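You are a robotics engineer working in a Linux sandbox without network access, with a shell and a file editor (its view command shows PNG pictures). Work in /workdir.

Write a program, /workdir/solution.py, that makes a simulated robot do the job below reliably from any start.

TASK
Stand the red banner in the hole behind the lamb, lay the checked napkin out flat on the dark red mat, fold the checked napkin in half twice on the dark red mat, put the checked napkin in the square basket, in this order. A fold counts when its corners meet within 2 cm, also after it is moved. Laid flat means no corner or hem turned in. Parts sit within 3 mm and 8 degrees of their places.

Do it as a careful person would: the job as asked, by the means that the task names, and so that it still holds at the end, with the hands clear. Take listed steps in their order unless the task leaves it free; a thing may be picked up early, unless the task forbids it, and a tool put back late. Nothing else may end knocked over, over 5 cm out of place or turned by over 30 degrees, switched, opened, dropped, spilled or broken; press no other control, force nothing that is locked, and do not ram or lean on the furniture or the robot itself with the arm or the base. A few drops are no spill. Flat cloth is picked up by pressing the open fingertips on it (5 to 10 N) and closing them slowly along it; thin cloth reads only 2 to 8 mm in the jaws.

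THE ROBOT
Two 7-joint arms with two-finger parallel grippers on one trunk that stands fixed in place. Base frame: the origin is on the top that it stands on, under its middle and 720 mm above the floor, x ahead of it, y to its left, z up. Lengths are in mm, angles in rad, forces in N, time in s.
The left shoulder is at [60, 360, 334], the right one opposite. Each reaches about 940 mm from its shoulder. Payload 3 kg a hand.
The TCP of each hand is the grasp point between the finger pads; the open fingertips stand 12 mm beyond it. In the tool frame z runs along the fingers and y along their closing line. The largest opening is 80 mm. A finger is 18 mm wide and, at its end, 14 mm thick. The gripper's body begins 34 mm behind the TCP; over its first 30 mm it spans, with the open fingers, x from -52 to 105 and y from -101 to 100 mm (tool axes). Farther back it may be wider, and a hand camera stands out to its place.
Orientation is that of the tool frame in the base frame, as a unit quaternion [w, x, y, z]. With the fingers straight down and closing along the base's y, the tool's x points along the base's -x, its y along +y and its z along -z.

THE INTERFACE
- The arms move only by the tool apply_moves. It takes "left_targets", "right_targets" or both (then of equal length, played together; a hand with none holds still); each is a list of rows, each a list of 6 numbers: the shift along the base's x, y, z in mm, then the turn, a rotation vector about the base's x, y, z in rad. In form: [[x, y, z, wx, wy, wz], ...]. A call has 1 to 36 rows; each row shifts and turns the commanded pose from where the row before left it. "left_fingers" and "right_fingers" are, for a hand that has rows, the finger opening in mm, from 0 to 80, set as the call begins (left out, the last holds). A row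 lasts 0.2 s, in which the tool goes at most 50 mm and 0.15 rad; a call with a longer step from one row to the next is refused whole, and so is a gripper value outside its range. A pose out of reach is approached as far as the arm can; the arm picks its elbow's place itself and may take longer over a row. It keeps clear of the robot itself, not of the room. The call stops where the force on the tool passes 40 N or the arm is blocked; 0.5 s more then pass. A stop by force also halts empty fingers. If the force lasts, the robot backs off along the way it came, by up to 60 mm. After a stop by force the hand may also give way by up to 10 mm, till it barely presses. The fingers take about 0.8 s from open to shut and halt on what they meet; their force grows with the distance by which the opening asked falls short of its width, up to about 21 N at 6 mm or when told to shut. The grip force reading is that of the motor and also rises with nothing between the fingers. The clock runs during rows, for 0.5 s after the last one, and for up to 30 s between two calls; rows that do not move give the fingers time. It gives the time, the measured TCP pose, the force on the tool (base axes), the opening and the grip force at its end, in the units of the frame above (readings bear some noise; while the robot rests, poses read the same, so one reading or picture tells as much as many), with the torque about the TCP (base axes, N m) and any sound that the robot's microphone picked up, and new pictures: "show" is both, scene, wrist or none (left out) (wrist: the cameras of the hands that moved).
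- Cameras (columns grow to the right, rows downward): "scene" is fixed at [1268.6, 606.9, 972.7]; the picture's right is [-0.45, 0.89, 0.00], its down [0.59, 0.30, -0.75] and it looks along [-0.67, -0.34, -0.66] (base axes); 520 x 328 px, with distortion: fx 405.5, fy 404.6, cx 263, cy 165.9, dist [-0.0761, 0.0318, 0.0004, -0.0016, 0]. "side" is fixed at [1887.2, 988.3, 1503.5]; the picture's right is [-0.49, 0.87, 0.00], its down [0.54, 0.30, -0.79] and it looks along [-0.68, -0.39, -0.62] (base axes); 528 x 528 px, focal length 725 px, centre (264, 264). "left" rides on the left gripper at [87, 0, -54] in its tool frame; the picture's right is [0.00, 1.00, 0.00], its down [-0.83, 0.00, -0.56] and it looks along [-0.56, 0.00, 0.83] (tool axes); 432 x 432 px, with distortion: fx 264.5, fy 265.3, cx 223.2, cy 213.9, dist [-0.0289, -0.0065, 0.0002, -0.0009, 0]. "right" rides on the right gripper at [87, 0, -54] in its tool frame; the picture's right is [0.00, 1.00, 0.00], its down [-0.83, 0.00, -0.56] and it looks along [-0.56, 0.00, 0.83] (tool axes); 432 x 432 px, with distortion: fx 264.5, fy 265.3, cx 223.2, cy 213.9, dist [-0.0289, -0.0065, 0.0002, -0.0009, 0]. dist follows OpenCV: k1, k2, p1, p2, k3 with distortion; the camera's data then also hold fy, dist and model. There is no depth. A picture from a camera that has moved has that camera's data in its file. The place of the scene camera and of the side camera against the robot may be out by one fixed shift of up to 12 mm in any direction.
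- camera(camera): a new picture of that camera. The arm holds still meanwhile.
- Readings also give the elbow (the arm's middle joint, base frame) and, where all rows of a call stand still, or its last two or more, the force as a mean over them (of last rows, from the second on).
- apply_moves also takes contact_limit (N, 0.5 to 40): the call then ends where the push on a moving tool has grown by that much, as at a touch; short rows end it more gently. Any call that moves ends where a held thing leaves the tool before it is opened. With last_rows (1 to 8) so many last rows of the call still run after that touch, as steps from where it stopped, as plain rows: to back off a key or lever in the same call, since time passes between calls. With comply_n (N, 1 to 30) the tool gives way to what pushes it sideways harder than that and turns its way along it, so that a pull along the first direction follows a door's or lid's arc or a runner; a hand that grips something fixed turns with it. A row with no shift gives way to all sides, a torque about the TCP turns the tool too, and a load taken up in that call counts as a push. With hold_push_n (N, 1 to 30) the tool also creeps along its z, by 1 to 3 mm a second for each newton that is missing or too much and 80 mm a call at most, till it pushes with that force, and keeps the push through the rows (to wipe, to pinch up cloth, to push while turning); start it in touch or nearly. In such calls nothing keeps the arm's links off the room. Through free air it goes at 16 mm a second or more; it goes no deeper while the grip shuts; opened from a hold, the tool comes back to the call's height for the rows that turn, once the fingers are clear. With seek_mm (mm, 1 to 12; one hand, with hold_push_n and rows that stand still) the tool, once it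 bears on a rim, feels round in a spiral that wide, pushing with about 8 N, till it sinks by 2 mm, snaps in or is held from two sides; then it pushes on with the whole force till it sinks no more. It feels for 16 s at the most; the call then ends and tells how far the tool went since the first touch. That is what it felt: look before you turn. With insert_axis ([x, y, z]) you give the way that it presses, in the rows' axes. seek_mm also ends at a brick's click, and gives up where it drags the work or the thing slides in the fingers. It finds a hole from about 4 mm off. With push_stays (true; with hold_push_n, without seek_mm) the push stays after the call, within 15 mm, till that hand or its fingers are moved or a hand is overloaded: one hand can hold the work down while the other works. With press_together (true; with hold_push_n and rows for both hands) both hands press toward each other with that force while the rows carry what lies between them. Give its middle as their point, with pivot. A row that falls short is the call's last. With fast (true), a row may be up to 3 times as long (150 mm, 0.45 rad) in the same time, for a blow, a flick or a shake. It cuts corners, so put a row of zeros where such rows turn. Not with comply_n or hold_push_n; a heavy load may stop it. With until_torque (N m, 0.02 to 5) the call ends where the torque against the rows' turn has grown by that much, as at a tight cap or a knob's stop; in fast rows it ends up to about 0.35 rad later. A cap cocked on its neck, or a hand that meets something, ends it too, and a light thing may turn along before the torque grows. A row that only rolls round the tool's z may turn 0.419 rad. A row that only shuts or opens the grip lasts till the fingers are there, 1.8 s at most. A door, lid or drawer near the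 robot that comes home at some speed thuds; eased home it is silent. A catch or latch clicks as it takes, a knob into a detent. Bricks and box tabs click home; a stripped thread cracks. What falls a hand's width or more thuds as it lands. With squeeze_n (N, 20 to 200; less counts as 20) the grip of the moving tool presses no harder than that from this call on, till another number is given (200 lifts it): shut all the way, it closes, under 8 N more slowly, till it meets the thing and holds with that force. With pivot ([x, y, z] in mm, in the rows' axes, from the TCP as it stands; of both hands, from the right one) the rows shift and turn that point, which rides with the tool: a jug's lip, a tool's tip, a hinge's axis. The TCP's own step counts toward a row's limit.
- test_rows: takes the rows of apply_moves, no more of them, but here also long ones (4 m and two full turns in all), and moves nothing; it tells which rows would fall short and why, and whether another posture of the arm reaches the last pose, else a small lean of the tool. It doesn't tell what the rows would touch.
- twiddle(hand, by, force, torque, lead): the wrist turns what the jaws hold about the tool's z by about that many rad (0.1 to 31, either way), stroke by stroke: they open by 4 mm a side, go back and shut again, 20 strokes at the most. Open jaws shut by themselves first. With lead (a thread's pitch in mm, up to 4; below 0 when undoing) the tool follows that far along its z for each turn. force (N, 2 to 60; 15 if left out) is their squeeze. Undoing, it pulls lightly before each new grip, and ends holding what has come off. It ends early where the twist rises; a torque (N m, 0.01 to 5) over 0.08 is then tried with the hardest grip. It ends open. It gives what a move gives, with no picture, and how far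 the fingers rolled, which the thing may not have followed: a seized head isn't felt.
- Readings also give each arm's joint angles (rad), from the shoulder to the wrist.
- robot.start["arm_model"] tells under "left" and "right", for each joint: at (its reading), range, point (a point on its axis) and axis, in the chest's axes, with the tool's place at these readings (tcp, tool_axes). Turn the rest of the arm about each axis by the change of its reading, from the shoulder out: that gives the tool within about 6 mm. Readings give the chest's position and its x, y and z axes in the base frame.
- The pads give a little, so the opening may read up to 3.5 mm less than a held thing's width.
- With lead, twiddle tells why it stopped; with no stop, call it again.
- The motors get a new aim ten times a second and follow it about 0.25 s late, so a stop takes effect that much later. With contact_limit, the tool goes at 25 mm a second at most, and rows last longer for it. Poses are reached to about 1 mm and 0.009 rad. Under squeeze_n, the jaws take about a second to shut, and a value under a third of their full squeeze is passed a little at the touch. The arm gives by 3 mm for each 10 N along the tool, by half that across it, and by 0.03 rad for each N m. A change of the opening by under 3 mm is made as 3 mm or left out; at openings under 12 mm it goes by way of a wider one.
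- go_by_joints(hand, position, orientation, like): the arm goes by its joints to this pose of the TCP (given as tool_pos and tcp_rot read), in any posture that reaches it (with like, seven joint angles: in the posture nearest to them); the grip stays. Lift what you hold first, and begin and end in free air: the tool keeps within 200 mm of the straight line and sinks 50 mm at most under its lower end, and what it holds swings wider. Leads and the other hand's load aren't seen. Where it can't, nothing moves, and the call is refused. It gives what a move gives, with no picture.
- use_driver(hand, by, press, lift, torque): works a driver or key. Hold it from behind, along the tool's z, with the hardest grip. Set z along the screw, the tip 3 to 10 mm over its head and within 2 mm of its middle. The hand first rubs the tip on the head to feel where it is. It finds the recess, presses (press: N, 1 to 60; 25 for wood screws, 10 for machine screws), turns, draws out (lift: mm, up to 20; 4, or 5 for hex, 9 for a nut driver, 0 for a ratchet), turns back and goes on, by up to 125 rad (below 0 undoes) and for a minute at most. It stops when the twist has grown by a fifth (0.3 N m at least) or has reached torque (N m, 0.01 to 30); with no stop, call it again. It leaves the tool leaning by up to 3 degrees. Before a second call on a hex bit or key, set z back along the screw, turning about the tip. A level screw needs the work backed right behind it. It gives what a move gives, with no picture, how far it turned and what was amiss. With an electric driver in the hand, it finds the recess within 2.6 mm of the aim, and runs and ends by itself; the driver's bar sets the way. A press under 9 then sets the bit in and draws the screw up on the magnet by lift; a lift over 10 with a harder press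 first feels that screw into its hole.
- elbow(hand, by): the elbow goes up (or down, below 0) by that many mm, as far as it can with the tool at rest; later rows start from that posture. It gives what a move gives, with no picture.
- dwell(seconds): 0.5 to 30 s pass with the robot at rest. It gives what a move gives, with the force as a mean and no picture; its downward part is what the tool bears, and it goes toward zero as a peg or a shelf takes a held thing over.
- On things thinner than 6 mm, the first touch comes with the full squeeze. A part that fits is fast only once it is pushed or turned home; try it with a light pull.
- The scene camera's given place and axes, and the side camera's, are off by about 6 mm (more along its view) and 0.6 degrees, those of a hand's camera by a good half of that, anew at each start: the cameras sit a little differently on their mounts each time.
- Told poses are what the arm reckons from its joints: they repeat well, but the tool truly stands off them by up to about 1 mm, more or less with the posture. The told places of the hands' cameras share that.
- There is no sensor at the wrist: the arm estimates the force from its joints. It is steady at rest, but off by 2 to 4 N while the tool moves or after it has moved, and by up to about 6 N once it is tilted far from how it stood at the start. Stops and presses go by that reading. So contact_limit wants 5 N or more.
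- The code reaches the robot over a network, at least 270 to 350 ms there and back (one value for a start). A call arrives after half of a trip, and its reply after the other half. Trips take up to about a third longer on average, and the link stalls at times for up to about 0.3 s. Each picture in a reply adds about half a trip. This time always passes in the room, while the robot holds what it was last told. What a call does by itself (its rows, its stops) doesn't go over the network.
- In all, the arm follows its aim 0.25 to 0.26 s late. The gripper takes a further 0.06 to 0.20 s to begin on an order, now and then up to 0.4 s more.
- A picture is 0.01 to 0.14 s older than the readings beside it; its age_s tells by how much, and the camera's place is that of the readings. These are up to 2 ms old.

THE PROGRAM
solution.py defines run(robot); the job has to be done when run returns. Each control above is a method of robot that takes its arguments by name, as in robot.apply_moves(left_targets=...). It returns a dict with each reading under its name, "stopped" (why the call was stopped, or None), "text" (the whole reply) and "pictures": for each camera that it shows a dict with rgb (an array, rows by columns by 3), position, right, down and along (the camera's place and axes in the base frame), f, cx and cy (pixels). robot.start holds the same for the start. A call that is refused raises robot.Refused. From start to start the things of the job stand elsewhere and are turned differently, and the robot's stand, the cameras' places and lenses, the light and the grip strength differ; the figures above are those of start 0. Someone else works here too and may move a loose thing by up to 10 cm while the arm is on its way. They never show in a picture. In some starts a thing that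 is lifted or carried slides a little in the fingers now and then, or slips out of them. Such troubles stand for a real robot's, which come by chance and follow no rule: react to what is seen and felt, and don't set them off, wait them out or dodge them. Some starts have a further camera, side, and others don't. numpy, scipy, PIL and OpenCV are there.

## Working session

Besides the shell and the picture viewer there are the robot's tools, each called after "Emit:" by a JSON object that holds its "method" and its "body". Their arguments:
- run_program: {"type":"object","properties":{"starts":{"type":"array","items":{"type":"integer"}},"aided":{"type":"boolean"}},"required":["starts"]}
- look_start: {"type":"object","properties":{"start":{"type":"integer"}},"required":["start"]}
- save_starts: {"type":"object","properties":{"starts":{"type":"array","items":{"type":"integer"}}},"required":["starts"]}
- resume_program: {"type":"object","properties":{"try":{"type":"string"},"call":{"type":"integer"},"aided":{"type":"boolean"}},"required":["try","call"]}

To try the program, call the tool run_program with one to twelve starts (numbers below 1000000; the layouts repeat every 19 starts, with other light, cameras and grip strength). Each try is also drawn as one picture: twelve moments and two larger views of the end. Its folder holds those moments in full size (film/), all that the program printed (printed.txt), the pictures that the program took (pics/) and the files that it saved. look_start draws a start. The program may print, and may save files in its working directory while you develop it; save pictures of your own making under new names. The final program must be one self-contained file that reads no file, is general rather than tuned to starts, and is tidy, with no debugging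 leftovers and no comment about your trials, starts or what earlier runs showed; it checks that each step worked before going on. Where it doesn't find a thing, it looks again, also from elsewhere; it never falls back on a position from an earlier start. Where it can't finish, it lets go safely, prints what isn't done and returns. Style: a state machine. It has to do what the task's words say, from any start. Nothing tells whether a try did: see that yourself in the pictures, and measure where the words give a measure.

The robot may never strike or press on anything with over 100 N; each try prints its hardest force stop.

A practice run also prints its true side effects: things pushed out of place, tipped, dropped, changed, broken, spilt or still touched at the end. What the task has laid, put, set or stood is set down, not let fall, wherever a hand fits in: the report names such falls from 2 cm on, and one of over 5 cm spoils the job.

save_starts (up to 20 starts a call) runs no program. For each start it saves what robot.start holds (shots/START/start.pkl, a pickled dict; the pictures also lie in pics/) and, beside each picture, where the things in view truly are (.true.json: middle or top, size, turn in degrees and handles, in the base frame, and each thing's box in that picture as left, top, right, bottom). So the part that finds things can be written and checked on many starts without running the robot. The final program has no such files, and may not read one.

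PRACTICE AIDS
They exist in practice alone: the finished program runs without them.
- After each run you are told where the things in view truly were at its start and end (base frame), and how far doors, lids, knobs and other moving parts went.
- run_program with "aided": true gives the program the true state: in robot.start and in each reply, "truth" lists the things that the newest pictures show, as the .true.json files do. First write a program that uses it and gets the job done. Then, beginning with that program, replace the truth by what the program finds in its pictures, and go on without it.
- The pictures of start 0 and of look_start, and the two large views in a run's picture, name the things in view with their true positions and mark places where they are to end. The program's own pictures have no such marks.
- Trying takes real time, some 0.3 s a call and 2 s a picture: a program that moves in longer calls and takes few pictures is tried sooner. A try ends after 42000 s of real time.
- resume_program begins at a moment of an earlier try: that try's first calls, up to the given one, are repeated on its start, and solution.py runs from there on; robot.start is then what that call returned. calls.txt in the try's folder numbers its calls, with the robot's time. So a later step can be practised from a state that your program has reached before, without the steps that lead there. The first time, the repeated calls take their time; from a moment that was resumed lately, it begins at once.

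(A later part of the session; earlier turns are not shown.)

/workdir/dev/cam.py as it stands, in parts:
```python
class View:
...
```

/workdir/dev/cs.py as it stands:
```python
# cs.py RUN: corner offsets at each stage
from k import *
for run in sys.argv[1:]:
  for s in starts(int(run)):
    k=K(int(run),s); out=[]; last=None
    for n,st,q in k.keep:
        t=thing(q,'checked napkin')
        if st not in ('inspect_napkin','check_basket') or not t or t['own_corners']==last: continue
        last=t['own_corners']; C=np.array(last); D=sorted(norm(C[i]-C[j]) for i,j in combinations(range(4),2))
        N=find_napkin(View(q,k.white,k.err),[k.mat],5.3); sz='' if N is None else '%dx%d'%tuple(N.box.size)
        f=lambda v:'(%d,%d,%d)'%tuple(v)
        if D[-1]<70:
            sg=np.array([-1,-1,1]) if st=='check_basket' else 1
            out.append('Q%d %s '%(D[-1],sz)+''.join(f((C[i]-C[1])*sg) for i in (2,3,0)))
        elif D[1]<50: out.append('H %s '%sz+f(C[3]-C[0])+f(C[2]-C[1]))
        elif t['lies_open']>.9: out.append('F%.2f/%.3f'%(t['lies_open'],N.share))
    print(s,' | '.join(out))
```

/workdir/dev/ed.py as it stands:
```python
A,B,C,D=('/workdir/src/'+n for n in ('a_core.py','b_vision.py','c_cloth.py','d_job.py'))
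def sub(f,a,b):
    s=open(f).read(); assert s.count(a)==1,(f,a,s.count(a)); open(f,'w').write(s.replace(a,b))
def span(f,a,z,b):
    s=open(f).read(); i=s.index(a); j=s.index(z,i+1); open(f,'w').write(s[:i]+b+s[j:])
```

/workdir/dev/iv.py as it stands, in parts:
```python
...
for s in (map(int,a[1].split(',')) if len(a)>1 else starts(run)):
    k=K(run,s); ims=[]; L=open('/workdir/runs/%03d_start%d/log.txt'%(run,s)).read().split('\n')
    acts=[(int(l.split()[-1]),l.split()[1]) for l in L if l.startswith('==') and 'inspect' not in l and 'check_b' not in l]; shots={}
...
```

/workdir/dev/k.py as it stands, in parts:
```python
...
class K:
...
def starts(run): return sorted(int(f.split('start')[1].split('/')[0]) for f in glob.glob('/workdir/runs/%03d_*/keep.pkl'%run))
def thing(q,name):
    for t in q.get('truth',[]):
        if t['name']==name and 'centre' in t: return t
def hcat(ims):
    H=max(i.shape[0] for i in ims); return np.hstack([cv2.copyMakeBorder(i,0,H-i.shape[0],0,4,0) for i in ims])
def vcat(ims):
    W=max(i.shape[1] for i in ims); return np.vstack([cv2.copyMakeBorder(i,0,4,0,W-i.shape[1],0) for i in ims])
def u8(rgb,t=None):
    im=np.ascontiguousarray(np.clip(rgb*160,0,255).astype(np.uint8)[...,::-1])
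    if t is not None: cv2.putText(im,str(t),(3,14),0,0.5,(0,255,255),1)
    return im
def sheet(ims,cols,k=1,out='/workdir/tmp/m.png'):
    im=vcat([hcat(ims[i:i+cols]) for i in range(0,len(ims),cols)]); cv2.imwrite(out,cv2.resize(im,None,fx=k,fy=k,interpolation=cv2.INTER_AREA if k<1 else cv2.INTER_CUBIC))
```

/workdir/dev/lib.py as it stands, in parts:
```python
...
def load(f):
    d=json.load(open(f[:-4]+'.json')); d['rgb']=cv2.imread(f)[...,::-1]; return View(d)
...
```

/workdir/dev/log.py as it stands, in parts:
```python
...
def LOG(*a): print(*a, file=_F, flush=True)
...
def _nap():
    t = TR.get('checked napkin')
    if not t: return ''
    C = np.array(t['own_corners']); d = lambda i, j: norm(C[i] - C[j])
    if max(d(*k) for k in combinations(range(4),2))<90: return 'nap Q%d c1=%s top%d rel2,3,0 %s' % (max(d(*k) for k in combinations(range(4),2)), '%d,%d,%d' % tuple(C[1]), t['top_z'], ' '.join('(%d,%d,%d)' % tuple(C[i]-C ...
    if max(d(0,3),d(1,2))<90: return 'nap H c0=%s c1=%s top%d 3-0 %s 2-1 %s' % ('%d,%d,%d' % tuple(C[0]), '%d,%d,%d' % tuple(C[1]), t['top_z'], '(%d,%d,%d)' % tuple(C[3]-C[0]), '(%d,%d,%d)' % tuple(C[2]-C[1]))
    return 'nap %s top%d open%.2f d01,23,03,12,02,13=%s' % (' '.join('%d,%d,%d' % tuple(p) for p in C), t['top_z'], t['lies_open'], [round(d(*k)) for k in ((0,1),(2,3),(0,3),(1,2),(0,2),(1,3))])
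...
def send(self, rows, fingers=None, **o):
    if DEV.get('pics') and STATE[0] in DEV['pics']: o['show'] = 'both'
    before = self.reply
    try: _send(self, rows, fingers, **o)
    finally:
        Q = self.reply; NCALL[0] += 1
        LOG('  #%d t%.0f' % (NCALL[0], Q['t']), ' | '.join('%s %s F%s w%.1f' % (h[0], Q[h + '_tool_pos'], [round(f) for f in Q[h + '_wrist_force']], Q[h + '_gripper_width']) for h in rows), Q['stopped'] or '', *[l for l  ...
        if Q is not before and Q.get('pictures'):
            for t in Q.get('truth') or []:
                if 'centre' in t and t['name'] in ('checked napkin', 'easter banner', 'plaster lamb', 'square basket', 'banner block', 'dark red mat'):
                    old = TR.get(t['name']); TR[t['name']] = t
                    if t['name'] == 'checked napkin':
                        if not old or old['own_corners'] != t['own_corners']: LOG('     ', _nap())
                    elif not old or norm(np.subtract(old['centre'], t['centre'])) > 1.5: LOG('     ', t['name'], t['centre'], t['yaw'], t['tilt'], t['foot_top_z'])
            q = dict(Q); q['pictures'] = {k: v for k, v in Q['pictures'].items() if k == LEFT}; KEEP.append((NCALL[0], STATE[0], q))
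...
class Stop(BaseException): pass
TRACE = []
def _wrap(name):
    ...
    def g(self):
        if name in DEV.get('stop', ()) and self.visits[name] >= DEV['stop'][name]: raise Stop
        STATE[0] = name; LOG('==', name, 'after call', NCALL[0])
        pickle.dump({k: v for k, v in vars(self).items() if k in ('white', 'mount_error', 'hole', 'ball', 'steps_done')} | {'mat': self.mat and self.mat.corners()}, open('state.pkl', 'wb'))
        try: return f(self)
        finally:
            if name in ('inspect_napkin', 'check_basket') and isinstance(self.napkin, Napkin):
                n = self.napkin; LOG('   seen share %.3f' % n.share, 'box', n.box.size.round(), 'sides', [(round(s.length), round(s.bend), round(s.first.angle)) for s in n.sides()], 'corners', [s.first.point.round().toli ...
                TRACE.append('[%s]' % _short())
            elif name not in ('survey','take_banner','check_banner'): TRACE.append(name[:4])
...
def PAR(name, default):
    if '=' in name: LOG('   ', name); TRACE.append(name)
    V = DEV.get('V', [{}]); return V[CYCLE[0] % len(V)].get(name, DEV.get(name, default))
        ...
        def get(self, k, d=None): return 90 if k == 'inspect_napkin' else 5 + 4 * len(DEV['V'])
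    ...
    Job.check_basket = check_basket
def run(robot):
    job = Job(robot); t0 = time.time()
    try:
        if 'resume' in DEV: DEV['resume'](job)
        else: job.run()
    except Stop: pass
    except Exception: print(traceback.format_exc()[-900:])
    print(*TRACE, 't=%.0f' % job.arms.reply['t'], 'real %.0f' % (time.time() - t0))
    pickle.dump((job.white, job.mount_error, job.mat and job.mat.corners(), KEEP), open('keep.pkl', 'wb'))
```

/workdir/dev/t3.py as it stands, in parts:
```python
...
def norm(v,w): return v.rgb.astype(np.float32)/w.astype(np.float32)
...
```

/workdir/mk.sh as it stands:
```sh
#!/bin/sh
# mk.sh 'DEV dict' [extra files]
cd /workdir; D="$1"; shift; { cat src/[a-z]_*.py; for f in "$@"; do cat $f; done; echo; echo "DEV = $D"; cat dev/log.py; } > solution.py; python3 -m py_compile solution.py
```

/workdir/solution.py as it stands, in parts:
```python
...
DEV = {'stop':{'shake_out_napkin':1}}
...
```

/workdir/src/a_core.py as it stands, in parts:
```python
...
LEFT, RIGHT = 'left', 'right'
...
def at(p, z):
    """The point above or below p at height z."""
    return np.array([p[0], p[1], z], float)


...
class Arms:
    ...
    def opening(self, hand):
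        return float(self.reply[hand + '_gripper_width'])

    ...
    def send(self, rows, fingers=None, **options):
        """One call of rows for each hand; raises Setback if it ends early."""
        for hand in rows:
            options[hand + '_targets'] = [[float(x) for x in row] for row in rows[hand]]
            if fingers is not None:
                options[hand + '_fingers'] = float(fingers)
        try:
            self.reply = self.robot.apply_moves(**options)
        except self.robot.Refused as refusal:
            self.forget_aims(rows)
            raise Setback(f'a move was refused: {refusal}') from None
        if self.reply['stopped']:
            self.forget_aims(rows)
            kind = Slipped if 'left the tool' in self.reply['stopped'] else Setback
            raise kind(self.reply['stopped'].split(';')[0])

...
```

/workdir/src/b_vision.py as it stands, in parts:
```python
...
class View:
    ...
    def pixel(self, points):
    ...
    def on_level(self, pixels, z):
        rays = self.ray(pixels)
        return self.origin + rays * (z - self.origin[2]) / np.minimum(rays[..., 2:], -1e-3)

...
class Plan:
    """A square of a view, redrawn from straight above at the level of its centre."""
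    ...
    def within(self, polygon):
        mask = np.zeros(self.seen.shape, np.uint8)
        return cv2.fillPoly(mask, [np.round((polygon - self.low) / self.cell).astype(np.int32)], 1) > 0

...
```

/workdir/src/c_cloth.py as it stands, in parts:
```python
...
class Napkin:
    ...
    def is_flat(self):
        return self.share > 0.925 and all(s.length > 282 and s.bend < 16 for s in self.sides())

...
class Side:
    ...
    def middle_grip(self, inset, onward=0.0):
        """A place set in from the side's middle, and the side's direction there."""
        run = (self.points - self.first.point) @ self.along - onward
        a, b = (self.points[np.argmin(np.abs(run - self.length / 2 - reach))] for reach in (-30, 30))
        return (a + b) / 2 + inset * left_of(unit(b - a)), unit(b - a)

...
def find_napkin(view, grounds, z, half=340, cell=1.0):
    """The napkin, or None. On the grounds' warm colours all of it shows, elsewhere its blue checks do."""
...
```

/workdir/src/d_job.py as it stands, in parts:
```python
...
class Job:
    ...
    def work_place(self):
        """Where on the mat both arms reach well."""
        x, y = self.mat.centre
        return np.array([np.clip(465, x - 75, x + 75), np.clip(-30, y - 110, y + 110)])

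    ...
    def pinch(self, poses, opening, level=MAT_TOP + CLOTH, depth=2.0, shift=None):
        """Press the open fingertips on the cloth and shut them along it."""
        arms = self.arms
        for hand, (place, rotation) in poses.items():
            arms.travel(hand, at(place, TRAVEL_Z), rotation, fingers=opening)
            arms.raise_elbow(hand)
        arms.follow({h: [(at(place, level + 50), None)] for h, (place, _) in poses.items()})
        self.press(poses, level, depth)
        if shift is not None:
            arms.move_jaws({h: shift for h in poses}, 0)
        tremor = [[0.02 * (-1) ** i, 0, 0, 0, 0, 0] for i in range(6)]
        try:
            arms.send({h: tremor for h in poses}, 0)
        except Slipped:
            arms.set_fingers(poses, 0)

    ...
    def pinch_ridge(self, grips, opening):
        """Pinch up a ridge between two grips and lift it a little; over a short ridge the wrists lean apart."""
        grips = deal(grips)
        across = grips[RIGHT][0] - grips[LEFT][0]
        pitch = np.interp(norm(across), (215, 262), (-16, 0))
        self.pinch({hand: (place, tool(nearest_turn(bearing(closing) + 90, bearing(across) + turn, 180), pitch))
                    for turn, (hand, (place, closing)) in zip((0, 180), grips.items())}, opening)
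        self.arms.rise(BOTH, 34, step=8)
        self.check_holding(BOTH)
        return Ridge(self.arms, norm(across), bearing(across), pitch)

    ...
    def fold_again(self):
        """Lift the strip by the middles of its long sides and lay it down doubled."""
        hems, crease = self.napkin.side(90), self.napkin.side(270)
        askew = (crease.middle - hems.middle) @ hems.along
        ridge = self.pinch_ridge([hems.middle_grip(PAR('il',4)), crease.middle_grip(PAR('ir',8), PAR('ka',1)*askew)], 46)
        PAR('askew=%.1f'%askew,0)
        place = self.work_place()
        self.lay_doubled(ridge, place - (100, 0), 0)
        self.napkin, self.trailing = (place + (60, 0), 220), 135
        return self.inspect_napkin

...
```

```bash
cd /workdir/dev; cat k.py; cat > qv.py <<'EOF'
# qv.py RUN[:starts] state [size]: plan views after a given state
from k import *
a=sys.argv[1].split(':'); run=int(a[0]); ims=[]; S=int((sys.argv+[0,0])[3] or 300)
for s in (map(int,a[1].split(',')) if len(a)>1 else starts(run)):
    k=K(run,s); L=open('/workdir/runs/%03d_start%d/log.txt'%(run,s)).read().split('\n')
    acts=[(int(l.split()[-1]),l.split()[1]) for l in L if l.startswith('==') and 'inspect' not in l and 'check_b' not in l]; shots={}
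    for n,st,q in k.keep:
        if st in ('inspect_napkin','check_basket'): shots[([(0,'')]+[x for x in acts if x[0]<n])[-1]]=(n,q)
    for (c,name),(n,q) in shots.items():
        if sys.argv[2] not in name: continue
        v=View(q,k.white,k.err); t=thing(q,'checked napkin'); N=find_napkin(v,[k.mat],5.3); c=N.box.centre if N else v.origin
        half=180 if N is None or N.box.size.max()>220 else 115
        P=Plan(v,at(c,5),half,.5); im=u8(P.rgb)
        im=cv2.resize(np.ascontiguousarray(im.transpose(1,0,2)),(S,S),interpolation=cv2.INTER_AREA)
        if t:
            for i,p in enumerate(t['own_corners']):
                xy=tuple(((v.on_level(v.pixel(p),5)[:2]-P.low)*S/2/half)[::-1].astype(int).tolist()); cv2.circle(im,xy,2,(0,255,0),-1); cv2.putText(im,str(i),xy,0,0.35,(0,255,255),1)
        cv2.putText(im,'%d #%d'%(s,n),(3,12),0,0.4,(0,255,255),1); ims.append(im)
W=1300//S
cv2.imwrite('/workdir/tmp/m.png',vcat([hcat(ims[i:i+W]) for i in range(0,len(ims),W)]))
EOF
python3 qv.py 82 fold_again 300
```

```text
import pickle,glob,sys
for f in sorted(glob.glob('/workdir/src/[a-z]_*.py')): exec(open(f).read())
np.set_printoptions(precision=1,suppress=True,linewidth=200)
class K:
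    def __init__(s,run,start):
        s.white,s.err,mat,s.keep=pickle.load(open('/workdir/runs/%03d_start%d/keep.pkl'%(run,start),'rb')); s.mat=None if mat is None else Box(mat)
    def reps(s,state): return [q for n,st,q in s.keep if st==state and 'left' in q['pictures']]
    def views(s,state): return [View(q,s.white,s.err) for q in s.reps(state)]
    def call(s,c): return [View(q,s.white,s.err) for n,st,q in s.keep if n==c][0]
def starts(run): return sorted(int(f.split('start')[1].split('/')[0]) for f in glob.glob('/workdir/runs/%03d_*/keep.pkl'%run))
def thing(q,name):
    for t in q.get('truth',[]):
        if t['name']==name and 'centre' in t: return t
def hcat(ims):
    H=max(i.shape[0] for i in ims); return np.hstack([cv2.copyMakeBorder(i,0,H-i.shape[0],0,4,0) for i in ims])
def vcat(ims):
    W=max(i.shape[1] for i in ims); return np.vstack([cv2.copyMakeBorder(i,0,4,0,W-i.shape[1],0) for i in ims])
def u8(rgb,t=None):
    im=np.ascontiguousarray(np.clip(rgb*160,0,255).astype(np.uint8)[...,::-1])
    if t is not None: cv2.putText(im,str(t),(3,14),0,0.5,(0,255,255),1)
    return im
def sheet(ims,cols,k=1,out='/workdir/tmp/m.png'):
    im=vcat([hcat(ims[i:i+cols]) for i in range(0,len(ims),cols)]); cv2.imwrite(out,cv2.resize(im,None,fx=k,fy=k,interpolation=cv2.INTER_AREA if k<1 else cv2.INTER_CUBIC))
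```

View /workdir/tmp/m.png

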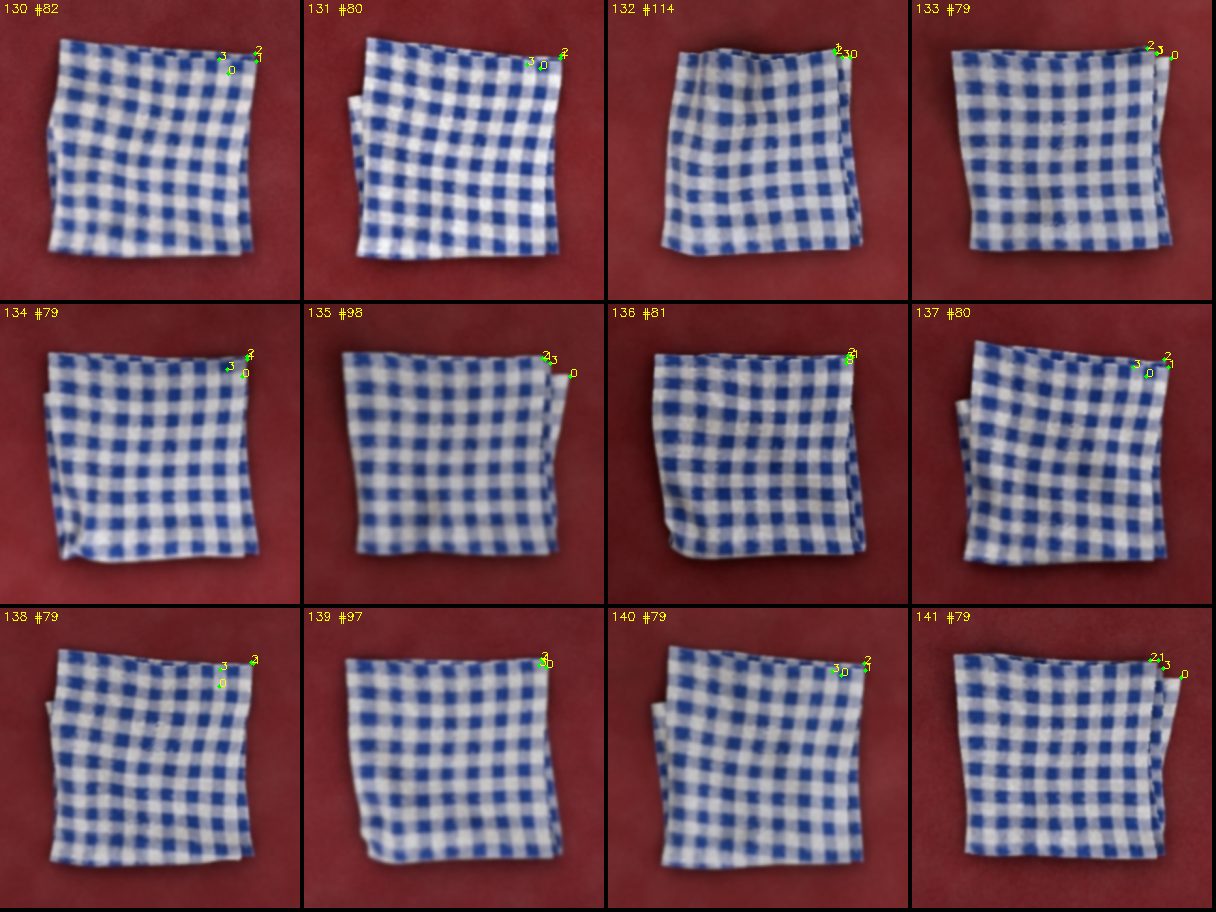

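```bash
cd /workdir/dev; ls ../runs | cut -d_ -f1 | uniq -c | awk '$1>1{printf "%s:%s ",$2,$1}'; echo; for r in 38 45 75; do echo run $r; python3 cs.py $r 2>&1 | tail -12; done; sed -n '/def lay_doubled/,/def tow_to/p' ../tmp/src_070/d_job.py
```

```text
005:3 006:3 018:2 028:3 029:12 030:12 031:6 038:6 045:6 070:8 075:4 082:12 
run 38
114 F1.00/0.957 | H 304x154 (-10,-5,0)(-4,-2,-1) | Q14 153x155 (-1,5,-2)(4,10,-3)(7,12,-3) | Q25 161x156 (-14,1,-4)(-10,11,-4)(3,20,-4)
115 F1.00/0.960 | H 293x154 (-9,-6,-1)(-7,-5,0) | Q31 162x155 (-11,-2,0)(20,-4,1)(17,2,0) | Q31 167x139 (-30,-7,-2)(1,-2,-1)(-2,4,-2)
116 F0.99/0.958 | H 291x153 (-9,-5,0)(-5,-4,-3) | Q15 158x158 (-2,-4,-2)(1,-2,-3)(9,7,-4) | Q16 154x149 (-8,-3,-7)(-8,2,-9)(-1,12,-9)
117 F1.00/0.949 | H 304x154 (-8,-6,-1)(-7,-5,0) | Q17 161x152 (-6,-4,0)(1,-1,-3)(10,2,-3) | Q26 160x152 (-11,-5,1)(-8,4,-4)(4,16,-4)
118 F1.00/0.960 | H 304x154 (-7,-7,-1)(-7,0,-12) | Q13 152x154 (-1,-5,-12)(0,-1,-12)(5,2,-12) | Q21 151x156 (-16,-1,-14)(-16,4,-14)(-9,13,-14)
120 F1.00/0.957 | H 298x154 (-8,-6,-1)(-5,-6,0) | Q18 157x158 (-3,-5,0)(5,1,-4)(10,7,-4) | Q23 147x158 (4,-1,-2)(2,14,-5)(3,22,-5)
run 45
119 F1.00/0.956 | H 293x157 (-8,-2,-1)(-4,4,-3) | Q52 149x163 (5,29,0)(7,18,0)(46,-4,1) | Q24 152x153 (-16,15,-6)(-22,8,-7)(-5,-7,-6)
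121 F1.00/0.955 | H 302x157 (-7,-4,0)(-5,1,-1) | Q10 151x160 (1,-3,-1)(0,-4,-1)(7,4,-1) | Q20 158x146 (-18,-7,-2)(-19,-6,-3)(-9,3,-3)
122 F0.99/0.953 | H 293x157 (-7,-5,0)(-7,3,-6) | Q15 155x161 (-2,-1,-7)(4,9,-10)(5,10,-10) | Q21 149x157 (1,3,-5)(4,14,-7)(5,19,-8)
123 
124 F0.97/0.940 | F0.97/0.937 | F0.97/0.940
125 F1.00/0.959 | H 304x157 (-6,-5,-1)(-8,4,-9) | Q17 165x157 (1,8,-10)(6,12,-10)(13,6,-10) | Q11 157x151 (0,7,-9)(-2,5,-10)(3,-3,-10)
run 75
126 F0.92/0.880 | F0.98/0.938 | F0.99/0.939
127 F0.99/0.951 | H 310x153 (-8,-7,0)(-6,-4,0) | Q21 159x152 (-4,2,-4)(16,-5,-3)(15,6,-4) | Q28 142x137 (4,0,-9)(-20,-11,-17)(-7,-9,-7) | H 107x152 (-65,27,1)(20,-15,0) | H  (-33,-51,0)(47,21,17)
128 F0.98/0.952 | H 309x156 (-10,-5,0)(-7,-2,-2) | Q9 156x157 (-2,-1,-1)(5,-7,-2)(6,1,-3) | Q11 143x150 (8,3,-7)(2,4,-9)(6,6,-8) | H 125x218 (-17,-117,0)(25,26,-7)
129 F0.98/0.950 | H 312x155 (-11,-5,0)(-12,-1,-11) | Q15 162x153 (-10,3,-12)(-3,-4,-13)(3,5,-14) | Q24 139x146 (-1,2,-17)(-4,-3,-24)(-4,-8,-11) | H 83x143 (-52,-35,0)(31,18,0) | H 137x138 (-61,-33,0)(27,19,0) | H 90x135 (-26,-41,3)(39,16,0)
    def lay_doubled(self, ridge, start, facing):
        """Lift a ridge till both halves hang free, and lay them down together from start on."""
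        ridge.turn = nearest_turn(0, ridge.turn, 90)
        self.arms.rise(BOTH, 170, step=18)
        ridge.lead(start, facing, [(0, 170)] * 5, step=20)
        self.check_holding(BOTH)
        ridge.lead(start, facing, [(5, 150), (22, 132), (140, 33), (170, 26), (180, 23)], step=[12, 12, 12, 12, 4])
        self.arms.set_fingers(BOTH, 50)

    def fold_once(self):
        """Lift the napkin by the middles of two opposite hems and lay it down doubled."""
        ridge = self.pinch_ridge([self.napkin.side(facing).middle_grip(12) for facing in (0, 180)], 43)
        place = self.work_place()
        self.lay_doubled(ridge, place + (0, 100), -90)
        self.arms.rise(BOTH, TRAVEL_Z, step=25)
        self.napkin, self.trailing = (place, 410), 90
        return self.inspect_napkin

    def fold_again(self):
        """Lift the strip by the middles of its long sides and lay it down doubled."""
        grips = [self.napkin.side(90).middle_grip(10), self.napkin.side(270).middle_grip(14, 4)]
        ridge = self.pinch_ridge(grips, 46, pitches=(-6, -26))
        place = self.work_place()
        self.lay_doubled(ridge, place - (90, 0), 0)
        self.arms.rise(BOTH, TRAVEL_Z, step=25)
        self.napkin, self.trailing = (place + (15, 0), 220), 180
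        return self.inspect_napkin

    def tow_to_basket(self):
```

```bash
cd /workdir/dev; python3 qv.py 82:130,135,136 spread 420; cp ../tmp/m.png ../tmp/m1.png; python3 qv.py 82:130,135,136 fold_once 420; python3 -c "
import cv2,numpy as np
a=cv2.imread('../tmp/m1.png')[:424];b=cv2.imread('../tmp/m.png');cv2.imwrite('../tmp/m.png',np.vstack([a,b]))"
```

```text
(no output)
```

View /workdir/tmp/m.png

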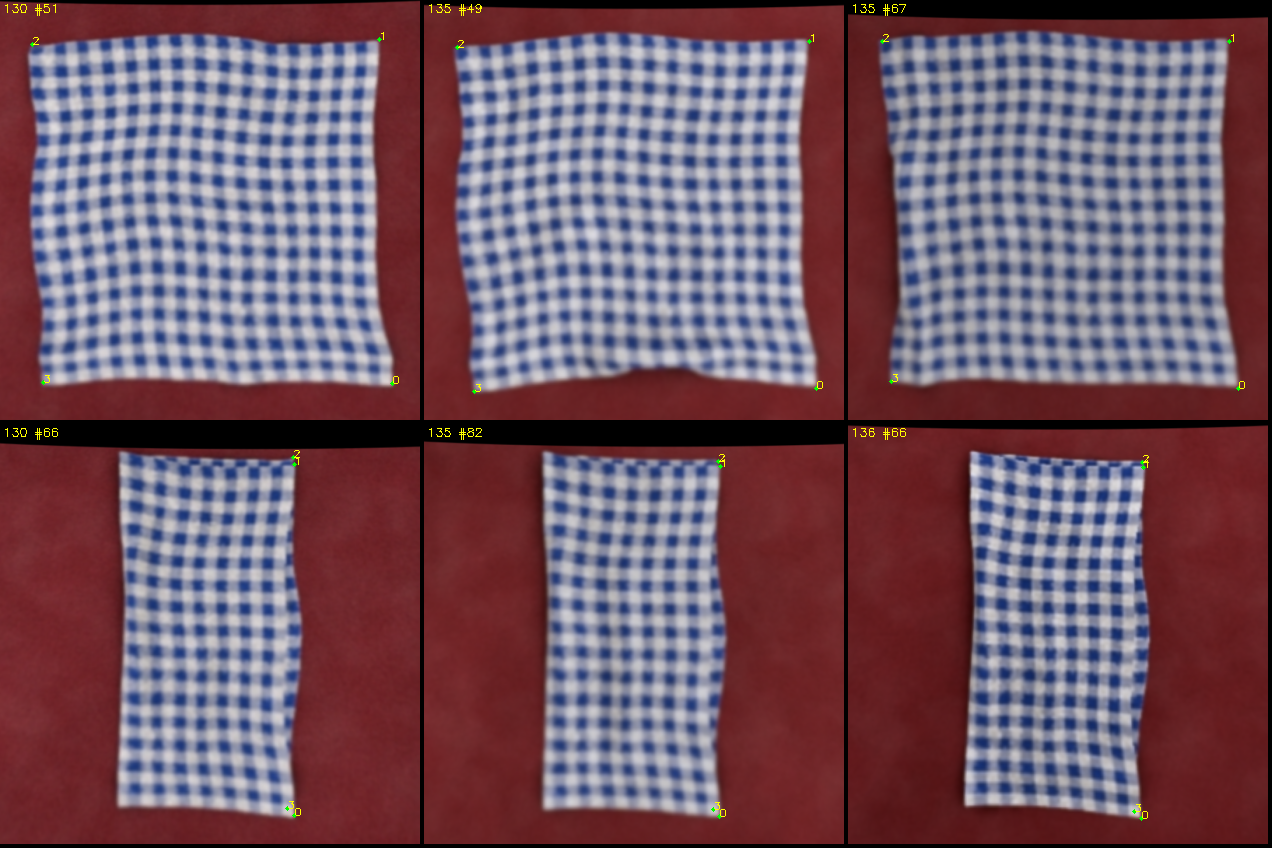

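```bash
cd /workdir/dev; cat > ph.py <<'EOF'
from k import *
from scipy.interpolate import griddata
def flat(run,s):
    k=K(run,s); out=None
    for n,st,q in k.keep:
        t=thing(q,'checked napkin')
        if st=='inspect_napkin' and t and t['lies_open']>.985: out=(View(q,k.white,k.err),t,k)
    return out
def material(v,t,k):
    N=find_napkin(v,[k.mat],5.3); P=Plan(v,at(N.box.centre,5.3),190,1); m=P.within(N.outline); m2=ndimage.binary_erosion(m,iterations=2)
    g=np.log(P.rgb[...,0]+.15); g=(g-ndimage.gaussian_filter(g*m2,15)/ndimage.gaussian_filter(m2*1.,15).clip(1e-3))*m2
    Y,X=np.indices(g.shape); ph=[]
    for A in (X,Y):
        z=g*np.exp(-2j*np.pi*A/20); z=ndimage.gaussian_filter(z.real,9)+1j*ndimage.gaussian_filter(z.imag,9)
        a=np.angle(z); col=np.unwrap(a[:,190]); a=np.unwrap(a,axis=1); a+= (col-a[:,190])[:,None]
        ph.append(A+a*20/2/np.pi)
    U=np.dstack(ph); o=(N.outline-P.low).round().astype(int); B=U[o[:,1],o[:,0]]
    lo=np.percentile(B,12,axis=0); hi=np.percentile(B,88,axis=0); print('span',hi-lo)
    U-= (lo+hi)/2
    md=ndimage.binary_dilation(m,iterations=6)
    return lambda uv: griddata(U[md][::3],np.c_[X[md],Y[md]][::3]+P.low,uv,method='linear'),np.array(t['own_corners'])[:,:2]
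if __name__=='__main__':
  for s in (130,131,134,136):
    f,C=material(*flat(82,s)); G=f(np.array([[(a,b) for b in (-149,-75,0,75,149)] for a in (-149,-75,0,75,149)])); c=G[2,2].copy()
    print(s,c); print('\n'.join(' '.join('(%4d,%4d)'%tuple(np.nan_to_num(p-c).round()) for p in r) for r in G)); print((C-c).round().tolist())
EOF
python3 ph.py
```

```text
span [299.2 299.7]
130 [475.6 -48.6]
(-140,-147) (-145, -73) (-147,   2) (-139,  77) (-142, 150)
( -67,-142) ( -73, -71) ( -73,   0) ( -67,  73) ( -68, 145)
(   8,-147) (  -1, -74) (   0,   0) (   5,  75) (   6, 147)
(  82,-138) (  73, -67) (  75,   5) (  78,  77) (  82, 149)
( 152,-139) ( 146, -64) ( 148,  11) ( 149,  86) ( 151, 160)
[[151.0, 163.0], [-144.0, 152.0], [-140.0, -146.0], [150.0, -136.0]]
span [298.5 299.2]
131 [476.6 -50.7]
(-141,-145) (-146, -72) (-148,   3) (-141,  79) (-142, 151)
( -69,-142) ( -73, -70) ( -74,   1) ( -68,  74) ( -69, 146)
(   6,-148) (  -1, -75) (   0,   0) (   5,  75) (   5, 148)
(  80,-141) (  73, -69) (  75,   4) (  78,  78) (  81, 150)
( 150,-142) ( 142, -66) ( 144,   9) ( 145,  86) ( 150, 160)
[[150.0, 162.0], [-146.0, 151.0], [-144.0, -147.0], [150.0, -139.0]]
span [299.2 299.5]
134 [475.4 -50.2]
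(-140,-146) (-144, -73) (-148,   2) (-142,  78) (-142, 153)
( -68,-142) ( -72, -71) ( -74,   0) ( -68,  73) ( -70, 146)
(   8,-147) (   0, -74) (   0,   0) (   4,  75) (   5, 147)
(  82,-139) (  74, -67) (  75,   5) (  78,  78) (  80, 149)
( 152,-140) ( 145, -64) ( 148,  11) ( 148,  86) ( 151, 160)
[[153.0, 162.0], [-137.0, 151.0], [-141.0, -146.0], [152.0, -137.0]]
span [298.4 299. ]
136 [476.4 -58.5]
(-140,-147) (-145, -74) (-148,   2) (-140,  79) (-142, 152)
( -66,-143) ( -72, -71) ( -74,   0) ( -67,  74) ( -68, 146)
(   9,-148) (   0, -74) (   0,   0) (   5,  75) (   6, 148)
(  81,-139) (  74, -67) (  75,   5) (  78,  77) (  82, 149)
( 151,-139) ( 145, -64) ( 148,  11) ( 148,  85) ( 152, 159)
[[154.0, 162.0], [-142.0, 151.0], [-137.0, -149.0], [154.0, -137.0]]
```

```bash
cd /workdir/runs; for s in 130 131 132 133 134 135 136 137 138 139 140 141; do echo -n "$s: "; sed -n '/== fold_again/,/== inspect/p' 082_start$s/log.txt | grep ' | ' | sed -n '4,8p' | grep -o 'w[0-9.]*' | tr '\n' ' '; echo; done; sed -n '/== fold_again/,/== inspect/p' 082_start139/log.txt; grep -B8 -A3 "passed its limit" 082_start132/log.txt | cut -c1-200; sed -n '/== spread/,/== inspect/p' 082_start132/log.txt | sed -n '20,36p' | cut -c1-220; grep seen 082_start132/log.txt 082_start139/log.txt 082_start135/log.txt| cut -c1-170
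```

```text
130: w3.6 w2.8 w3.6 w2.8 w3.6 w2.8 w3.6 w2.8 w2.8 w3.2 
131: w2.8 w2.5 w2.7 w2.5 w2.7 w2.5 w2.7 w2.5 w3.4 w2.9 
132: w3.1 w2.7 w2.7 w2.7 w2.7 w2.7 w2.7 w2.7 w3.1 w2.7 
133: w5.4 w2.6 w5.0 w2.6 w5.0 w2.6 w5.0 w2.6 w5.3 w3.4 
134: w2.5 w3.4 w2.5 w3.4 w2.5 w3.4 w2.5 w3.4 w2.5 w3.6 
135: w5.9 w3.1 w2.7 w2.7 w2.7 w2.7 w2.7 w2.7 w2.7 w3.1 
136: w3.1 w8.4 w2.8 w8.3 w2.8 w8.1 w2.8 w8.3 w3.2 w8.3 
137: w4.0 w2.6 w4.0 w2.6 w4.0 w2.6 w4.0 w2.6 w5.0 w3.0 
138: w3.8 w2.2 w3.5 w2.2 w3.5 w2.2 w3.5 w2.2 w2.5 w2.5 
139: w2.2 w2.3 w2.2 w2.3 w2.2 w2.3 w2.2 w2.3 w2.3 w2.3 
140: w3.6 w3.4 w3.6 w3.4 w3.6 w3.4 w3.6 w3.4 w3.6 w4.0 
141: w2.5 w3.1 w2.5 w2.8 w2.5 w2.8 w2.5 w2.8 w2.5 w3.1 
== fold_again after call 82
  #83 t244 l [470.5, 25.2, 199.5] F[1, -2, 2] w46.1 
  #84 t248 r [469.5, -113.9, 198.5] F[0, 1, 0] w45.9 
  #85 t250 l [470.7, 24.8, 54.2] F[1, 0, 1] w46.1 | r [469.4, -114.1, 53.9] F[1, 1, 0] w45.9 
  #86 t251 l [470.8, 24.9, 54.4] F[1, 0, 1] w46.1 | r [469.4, -113.9, 54.2] F[1, 1, 0] w45.9 
  #87 t254 l [470.4, 23.4, 19.2] F[0, -1, 5] w46.1 | r [472.0, -114.7, 19.5] F[-2, 1, 6] w45.9 
  #88 t261 l [470.1, 23.9, 19.0] F[2, 0, 6] w2.2 | r [472.1, -114.6, 19.5] F[0, 1, 6] w2.3 
  #89 t262 l [469.9, 23.7, 34.5] F[1, 0, -1] w2.2 | r [471.1, -114.8, 33.7] F[0, 2, 0] w2.3 
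    askew=7.5
  #90 t265 l [469.7, 23.9, 170.1] F[0, -1, 0] w2.2 | r [471.4, -114.8, 170.1] F[0, 2, 0] w2.3 
  #91 t268 l [364.7, 40.3, 169.9] F[2, -2, 2] w2.2 | r [365.9, -99.7, 169.5] F[0, 4, 1] w2.3 
  #92 t273 l [588.9, 39.7, 22.8] F[-2, 0, 6] w2.3 | r [590.4, -100.0, 21.3] F[0, 2, 1] w2.3 
  #93 t275 l [594.3, 40.8, 21.6] F[-1, 0, 1] w15.5 | r [595.5, -100.0, 21.9] F[1, 0, 0] w15.5 
  #94 t276 l [599.3, 40.1, 21.7] F[-1, 0, 2] w28.4 | r [600.4, -100.7, 21.6] F[0, 0, 1] w28.4 
  #95 t278 l [598.8, 40.0, 199.9] F[0, 1, 0] w28.4 | r [599.9, -100.3, 200.1] F[0, 1, 1] w28.4 
== inspect_napkin after call 95
      nap Q15 c1=456,13,12 top39 rel2,3,0 (1,1,-4) (3,7,-7) (3,13,-7)
   seen share 0.241 box [158. 153.] sides [(154, 6, 97), (148, 5, 90), (132, 5, 91), (147, 3, 109)] corners [[605.0, -118.0], [605.0, 35.0], [456.0, 27.0], [458.0, -105.0]]
== tow_to_basket after call 114
  #115 t345 l [481.6, 329.6, 425.7] F[-1, -2, -1] w80.0 
  #116 t348 l [473.9, 6.3, 199.8] F[-1, -1, -1] w80.0 
  #117 t350 l [474.9, 6.9, 53.5] F[-1, -1, -1] w80.0 
  #118 t351 l [474.7, 6.9, 53.1] F[-1, -2, -1] w80.0 
  #119 t354 l [474.9, 5.2, 17.8] F[-3, 1, 6] w80.0 
  #120 t355 l [475.8, 6.8, 16.8] F[-1, 0, 1] w17.6 stopped in row 1 (left hand): the force on the tool passed its limit at 45 N (the readings are from after the stop); the commanded pose is now the me
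  #121 t357 l [475.8, 6.4, 16.7] F[-1, 0, 0] w43.7 | r [480.4, -478.9, 300.2] F[0, -2, -1] w43.7 
  #122 t358 l [475.5, 6.9, 89.8] F[-1, -2, -2] w43.7 
  #123 t359 l [475.7, 6.8, 89.6] F[-1, -2, -2] w80.0 | r [480.4, -478.9, 300.1] F[0, -1, -1] w79.6 
  #50 t149 l [340.7, -160.1, 199.5] F[0, 0, -1] w47.2 
  #51 t156 r [607.7, -154.8, 201.1] F[1, -1, -1] w47.2 
  #52 t158 l [340.7, -160.0, 54.5] F[-1, 0, 0] w47.2 | r [607.3, -155.1, 56.0] F[0, -2, -1] w47.2 
  #53 t159 l [340.7, -159.8, 54.2] F[-1, 0, 0] w47.2 | r [607.3, -155.3, 56.3] F[0, -1, -1] w47.2 
  #54 t163 l [341.0, -160.3, 18.1] F[-1, 0, 4] w47.2 | r [608.7, -154.7, 18.2] F[-1, -2, 4] w47.2 
  #55 t170 l [341.2, -161.4, 18.1] F[0, 0, 4] w2.3 | r [608.7, -154.8, 18.2] F[2, -2, 4] w2.3 
  #56 t171 l [340.9, -160.7, 34.2] F[0, -2, -2] w2.3 | r [607.8, -154.9, 33.9] F[-1, 0, -1] w2.3 
  #57 t174 l [331.0, -14.5, 194.9] F[-1, 0, 0] w2.3 | r [599.5, -10.8, 199.7] F[0, -2, -1] w2.3  left hand out of reach, approached as far as the arm can: row 9 (row 9: the arm would meet the other arm; short by 6.0 mm a
  #58 t176 l [331.2, -14.8, 45.6] F[-1, 0, 0] w2.3 | r [600.5, -10.6, 45.4] F[1, -2, -1] w2.3 
  #59 t177 l [331.1, -14.7, 45.8] F[-1, 0, 0] w43.7 | r [600.2, -10.6, 45.3] F[0, -2, -1] w44.1 
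  #60 t178 l [330.6, -14.7, 90.0] F[-1, -1, -1] w43.7 | r [600.0, -11.4, 90.6] F[0, -1, 1] w44.1 
  #61 t180 l [330.8, -14.8, 90.5] F[-1, -1, -1] w80.0 | r [600.1, -11.0, 90.7] F[0, -2, 2] w80.0 
  #62 t181 l [331.0, -14.5, 187.0] F[-1, -1, -2] w80.0 | r [599.6, -11.3, 200.2] F[0, -1, 0] w80.0  left hand out of reach, approached as far as the arm can: row 3 (row 3: the arm would meet the other arm; short by 14.0 
== inspect_napkin after call 62
== spread_napkin after call 65
  #66 t196 l [330.6, -19.8, 200.5] F[-1, -1, -1] w46.8 
  #67 t203 r [608.1, -11.1, 199.9] F[-1, -2, -2] w47.2 
082_start132/log.txt:   seen share 0.397 box [215. 223.] sides [(216, 20, 90), (165, 21, 109), (199, 25, 80), (172, 12, 94)] corners [[685.0, 195.0], [679.0, 411.0], [516
082_start132/log.txt:   seen share 0.741 box [252. 314.] sides [(297, 8, 90), (187, 6, 79), (305, 32, 119), (235, 13, 72)] corners [[596.0, -240.0], [569.0, 56.0], [385.0
082_start132/log.txt:   seen share 0.942 box [304. 307.] sides [(295, 18, 93), (298, 9, 81), (299, 8, 81), (291, 8, 94)] corners [[622.0, -186.0], [630.0, 108.0], [332.0,
082_start132/log.txt:   seen share 0.445 box [315. 143.] sides [(135, 3, 93), (296, 10, 80), (144, 13, 84), (304, 3, 86)] corners [[621.0, -44.0], [628.0, 91.0], [332.0, 
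082_start132/log.txt:   seen share 0.964 box [303. 310.] sides [(294, 9, 92), (299, 10, 82), (301, 7, 79), (297, 10, 94)] corners [[607.0, -192.0], [624.0, 102.0], [325.0
082_start132/log.txt:   seen share 0.493 box [311. 156.] sides [(150, 3, 89), (304, 6, 80), (151, 1, 89), (302, 7, 86)] corners [[615.0, -138.0], [625.0, 12.0], [321.0, 1
082_start132/log.txt:   seen share 0.241 box [158. 153.] sides [(154, 6, 97), (148, 5, 90), (132, 5, 91), (147, 3, 109)] corners [[605.0, -118.0], [605.0, 35.0], [456.0, 
082_start132/log.txt:   seen share 0.224 box [158. 151.] sides [(153, 9, 92), (140, 7, 95), (123, 11, 61), (148, 3, 106)] corners [[607.0, -110.0], [586.0, 42.0], [449.0,
082_start139/log.txt:   seen share 0.397 box [214. 222.] sides [(216, 20, 86), (165, 21, 107), (199, 24, 81), (173, 12, 91)] corners [[687.0, 395.0], [681.0, 611.0], [518
082_start139/log.txt:   seen share 0.719 box [249. 312.] sides [(299, 7, 90), (196, 8, 75), (304, 24, 92), (236, 14, 91)] corners [[596.0, -24.0], [547.0, 271.0], [357.0,
082_start139/log.txt:   seen share 0.956 box [305. 308.] sides [(296, 17, 93), (298, 11, 83), (303, 9, 87), (296, 7, 89)] corners [[626.0, -176.0], [630.0, 120.0], [333.0
082_start139/log.txt:   seen share 0.971 box [306. 305.] sides [(297, 7, 95), (298, 10, 82), (301, 7, 87), (297, 5, 95)] corners [[616.0, -190.0], [621.0, 107.0], [323.0,
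082_start139/log.txt:   seen share 0.499 box [311. 156.] sides [(152, 4, 89), (307, 5, 80), (151, 4, 87), (305, 5, 81)] corners [[616.0, -127.0], [624.0, 25.0], [317.0, 2
082_start139/log.txt:   seen share 0.259 box [158. 161.] sides [(147, 3, 111), (154, 5, 84), (154, 3, 86), (157, 6, 84)] corners [[609.0, -103.0], [607.0, 44.0], [453.0, 
082_start135/log.txt:   seen share 0.394 box [214. 222.] sides [(215, 20, 90), (164, 21, 110), (198, 25, 80), (170, 12, 95)] corners [[686.0, 196.0], [678.0, 410.0], [515
082_start135/log.txt:   seen share 0.726 box [262. 305.] sides [(295, 7, 91), (197, 6, 77), (286, 21, 105), (251, 7, 86)] corners [[601.0, -231.0], [557.0, 61.0], [369.0,
082_start135/log.txt:   seen share 0.945 box [305. 306.] sides [(292, 18, 92), (298, 11, 83), (303, 9, 82), (297, 7, 83)] corners [[630.0, -179.0], [625.0, 113.0], [327.0
082_start135/log.txt:   seen share 0.938 box [308. 298.] sides [(297, 4, 97), (297, 10, 84), (298, 7, 85), (291, 11, 95)] corners [[611.0, -197.0], [616.0, 100.0], [319.0
082_start135/log.txt:   seen share 0.499 box [311. 156.] sides [(152, 4, 86), (306, 5, 80), (151, 3, 87), (306, 5, 83)] corners [[618.0, -134.0], [625.0, 18.0], [319.0, 1
082_start135/log.txt:   seen share 0.266 box [155. 172.] sides [(152, 3, 88), (137, 6, 92), (172, 13, 132), (155, 4, 86)] corners [[607.0, -111.0], [607.0, 41.0], [470.0,
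```

```bash
cd /workdir; ls shots | tr '\n' ' '; cd dev; python3 - <<'EOF'
from k import *
import re
M={}
for f in sorted(glob.glob('/workdir/runs/0[2-8]*/state.pkl')):
    s=int(f.split('start')[1].split('/')[0]); h=pickle.load(open(f,'rb')).get('hole')
    if h is not None: M.setdefault(s%19,[]).append(h[:2])
print({k:np.median(v,0).round().tolist() for k,v in sorted(M.items())})
EOF
for s in 130 133 134 136 139; do grep -m1 "nap Q" ../runs/082_start$s/log.txt;  done; python3 -c "
import pickle,glob
for f in sorted(glob.glob('/workdir/shots/*/start.pkl'))[:6]:
    d=pickle.load(open(f,'rb')); print(f,d['left_tool_pos'],d['right_tool_pos'])"
```

```text
0 1 10 11 12 13 14 15 16 17 18 2 3 4 5 6 7 8 9 {0: [267.0, 210.0], 1: [334.0, 203.0], 2: [321.0, 206.0], 3: [267.0, 210.0], 4: [319.0, 237.0], 5: [311.0, 212.0], 6: [313.0, 434.0], 7: [318.0, 193.0], 8: [332.0, 193.0], 9: [322.0, 437.0], 10: [283.0, 200.0], 11: [254.0, 206.0], 12: [301.0, 228.0], 13: [328.0, 233.0], 14: [292.0, 233.0], 15: [327.0, 227.0], 16: [272.0, 241.0], 17: [312.0, 217.0], 18: [310.0, 206.0]}
      nap Q28 c1=462,40,6 top27 rel2,3,0 (-6,-1,1) (-2,-28,-1) (9,-21,-1)
      nap Q20 c1=461,20,18 top34 rel2,3,0 (-6,-5,-9) (-3,2,-12) (1,14,-13)
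      nap Q18 c1=461,24,19 top26 rel2,3,0 (-6,3,-14) (4,-12,-14) (10,-1,-14)
      nap Q6 c1=458,15,7 top27 rel2,3,0 (-2,-3,0) (1,-4,-1) (4,-4,-2)
      nap Q7 c1=457,28,7 top25 rel2,3,0 (-2,-1,-1) (3,-3,-2) (4,3,-2)
/workdir/shots/0/start.pkl [411.4, 531.2, 253.5] [653.4, 15.3, 267.1]
/workdir/shots/1/start.pkl [430.0, 475.4, 362.9] [649.2, -44.7, 270.5]
/workdir/shots/10/start.pkl [493.0, 456.4, 277.1] [622.1, 58.3, 283.7]
/workdir/shots/11/start.pkl [458.6, 497.4, 271.6] [516.0, -14.3, 297.7]
/workdir/shots/12/start.pkl [412.8, 440.7, 281.8] [622.5, -32.0, 282.0]
/workdir/shots/13/start.pkl [475.5, 444.4, 289.5] [686.1, -53.5, 327.4]
```

```bash
cd /workdir/dev; cat > /tmp/e.py <<'EOF'
from ed import *
import json,glob
sub(A,"""                options[hand + '_fingers'] = float(fingers)
""","""                options[hand + '_fingers'] = float(fingers[hand] if isinstance(fingers, dict) else fingers)
""")
sub(C,"s.bend < 16","s.bend < 22")
sub(D,"np.interp(norm(across), (215, 262), (-16, 0))","np.interp(norm(across), (215, 280), (-16, 0))")
span(D,"        askew = (crease.middle","        place = self.work_place()","""        askew = (crease.middle - hems.middle) @ hems.along
        grips = [hems.middle_grip(PAR('il',4)), crease.middle_grip(PAR('ir',8), PAR('on',7.2))]
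        self.shut = {LEFT: 0, RIGHT: PAR('cr',0)}
        ridge = self.pinch_ridge(grips, {LEFT: 46, RIGHT: PAR('or',46)})
        self.shut = 0
        PAR('askew=%.1f w=%.1f'%(askew,self.arms.opening(RIGHT)),0)
""")
sub(D,"arms.send({h: tremor for h in poses}, 0)","arms.send({h: tremor for h in poses}, getattr(self, 'shut', 0))")
LAY={}
for s in range(19):
    T=json.load(open(glob.glob('/workdir/shots/%d/pics/*scene.true.json'%s)[0]))
    T=T if isinstance(T,list) else [v for v in T.values() if isinstance(v,list) and v and isinstance(v[0],dict)][0]
    LAY[s]={t['name']:t['centre'][:2] for t in T if 'centre' in t and t['name'] in('plaster lamb','banner block','dark red mat')}
sub('/workdir/dev/log.py',"def run(robot):\n","""LAY = %r
def run(robot):
    if 'R' in DEV:
        T = {t['name']: t['centre'][:2] for t in robot.start['truth'] if 'centre' in t}
        lay = min(LAY, key=lambda s: np.mean([norm(np.subtract(T[n], p)) for n, p in LAY[s].items() if n in T]))
        DEV.update(DEV['R'][(lay - DEV['first']) %% 19 %% len(DEV['R'])]); TRACE.append(str(DEV['R'][(lay - DEV['first']) %% 19 %% len(DEV['R'])]).replace("'", '').replace(' ', ''))
        LOG('PARS', TRACE[-1])
"""%LAY)
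sub('/workdir/dev/cs.py',"    print(s,' | '.join(out))","    l=open('/workdir/runs/%03d_start%d/log.txt'%(int(run),s)).readline()\n    print(s,l[5:-1] if l[:4]=='PARS' else '',' | '.join(out))")
EOF
PYTHONPATH=. python3 /tmp/e.py; cd ..; ./mk.sh "{'stop':{'shake_out_napkin':1},'first':142,'R':[{'or':62},{'or':62,'cr':13},{'or':54},{'or':46,'ir':16,'on':4}]}"
```

```text
(no output)
```

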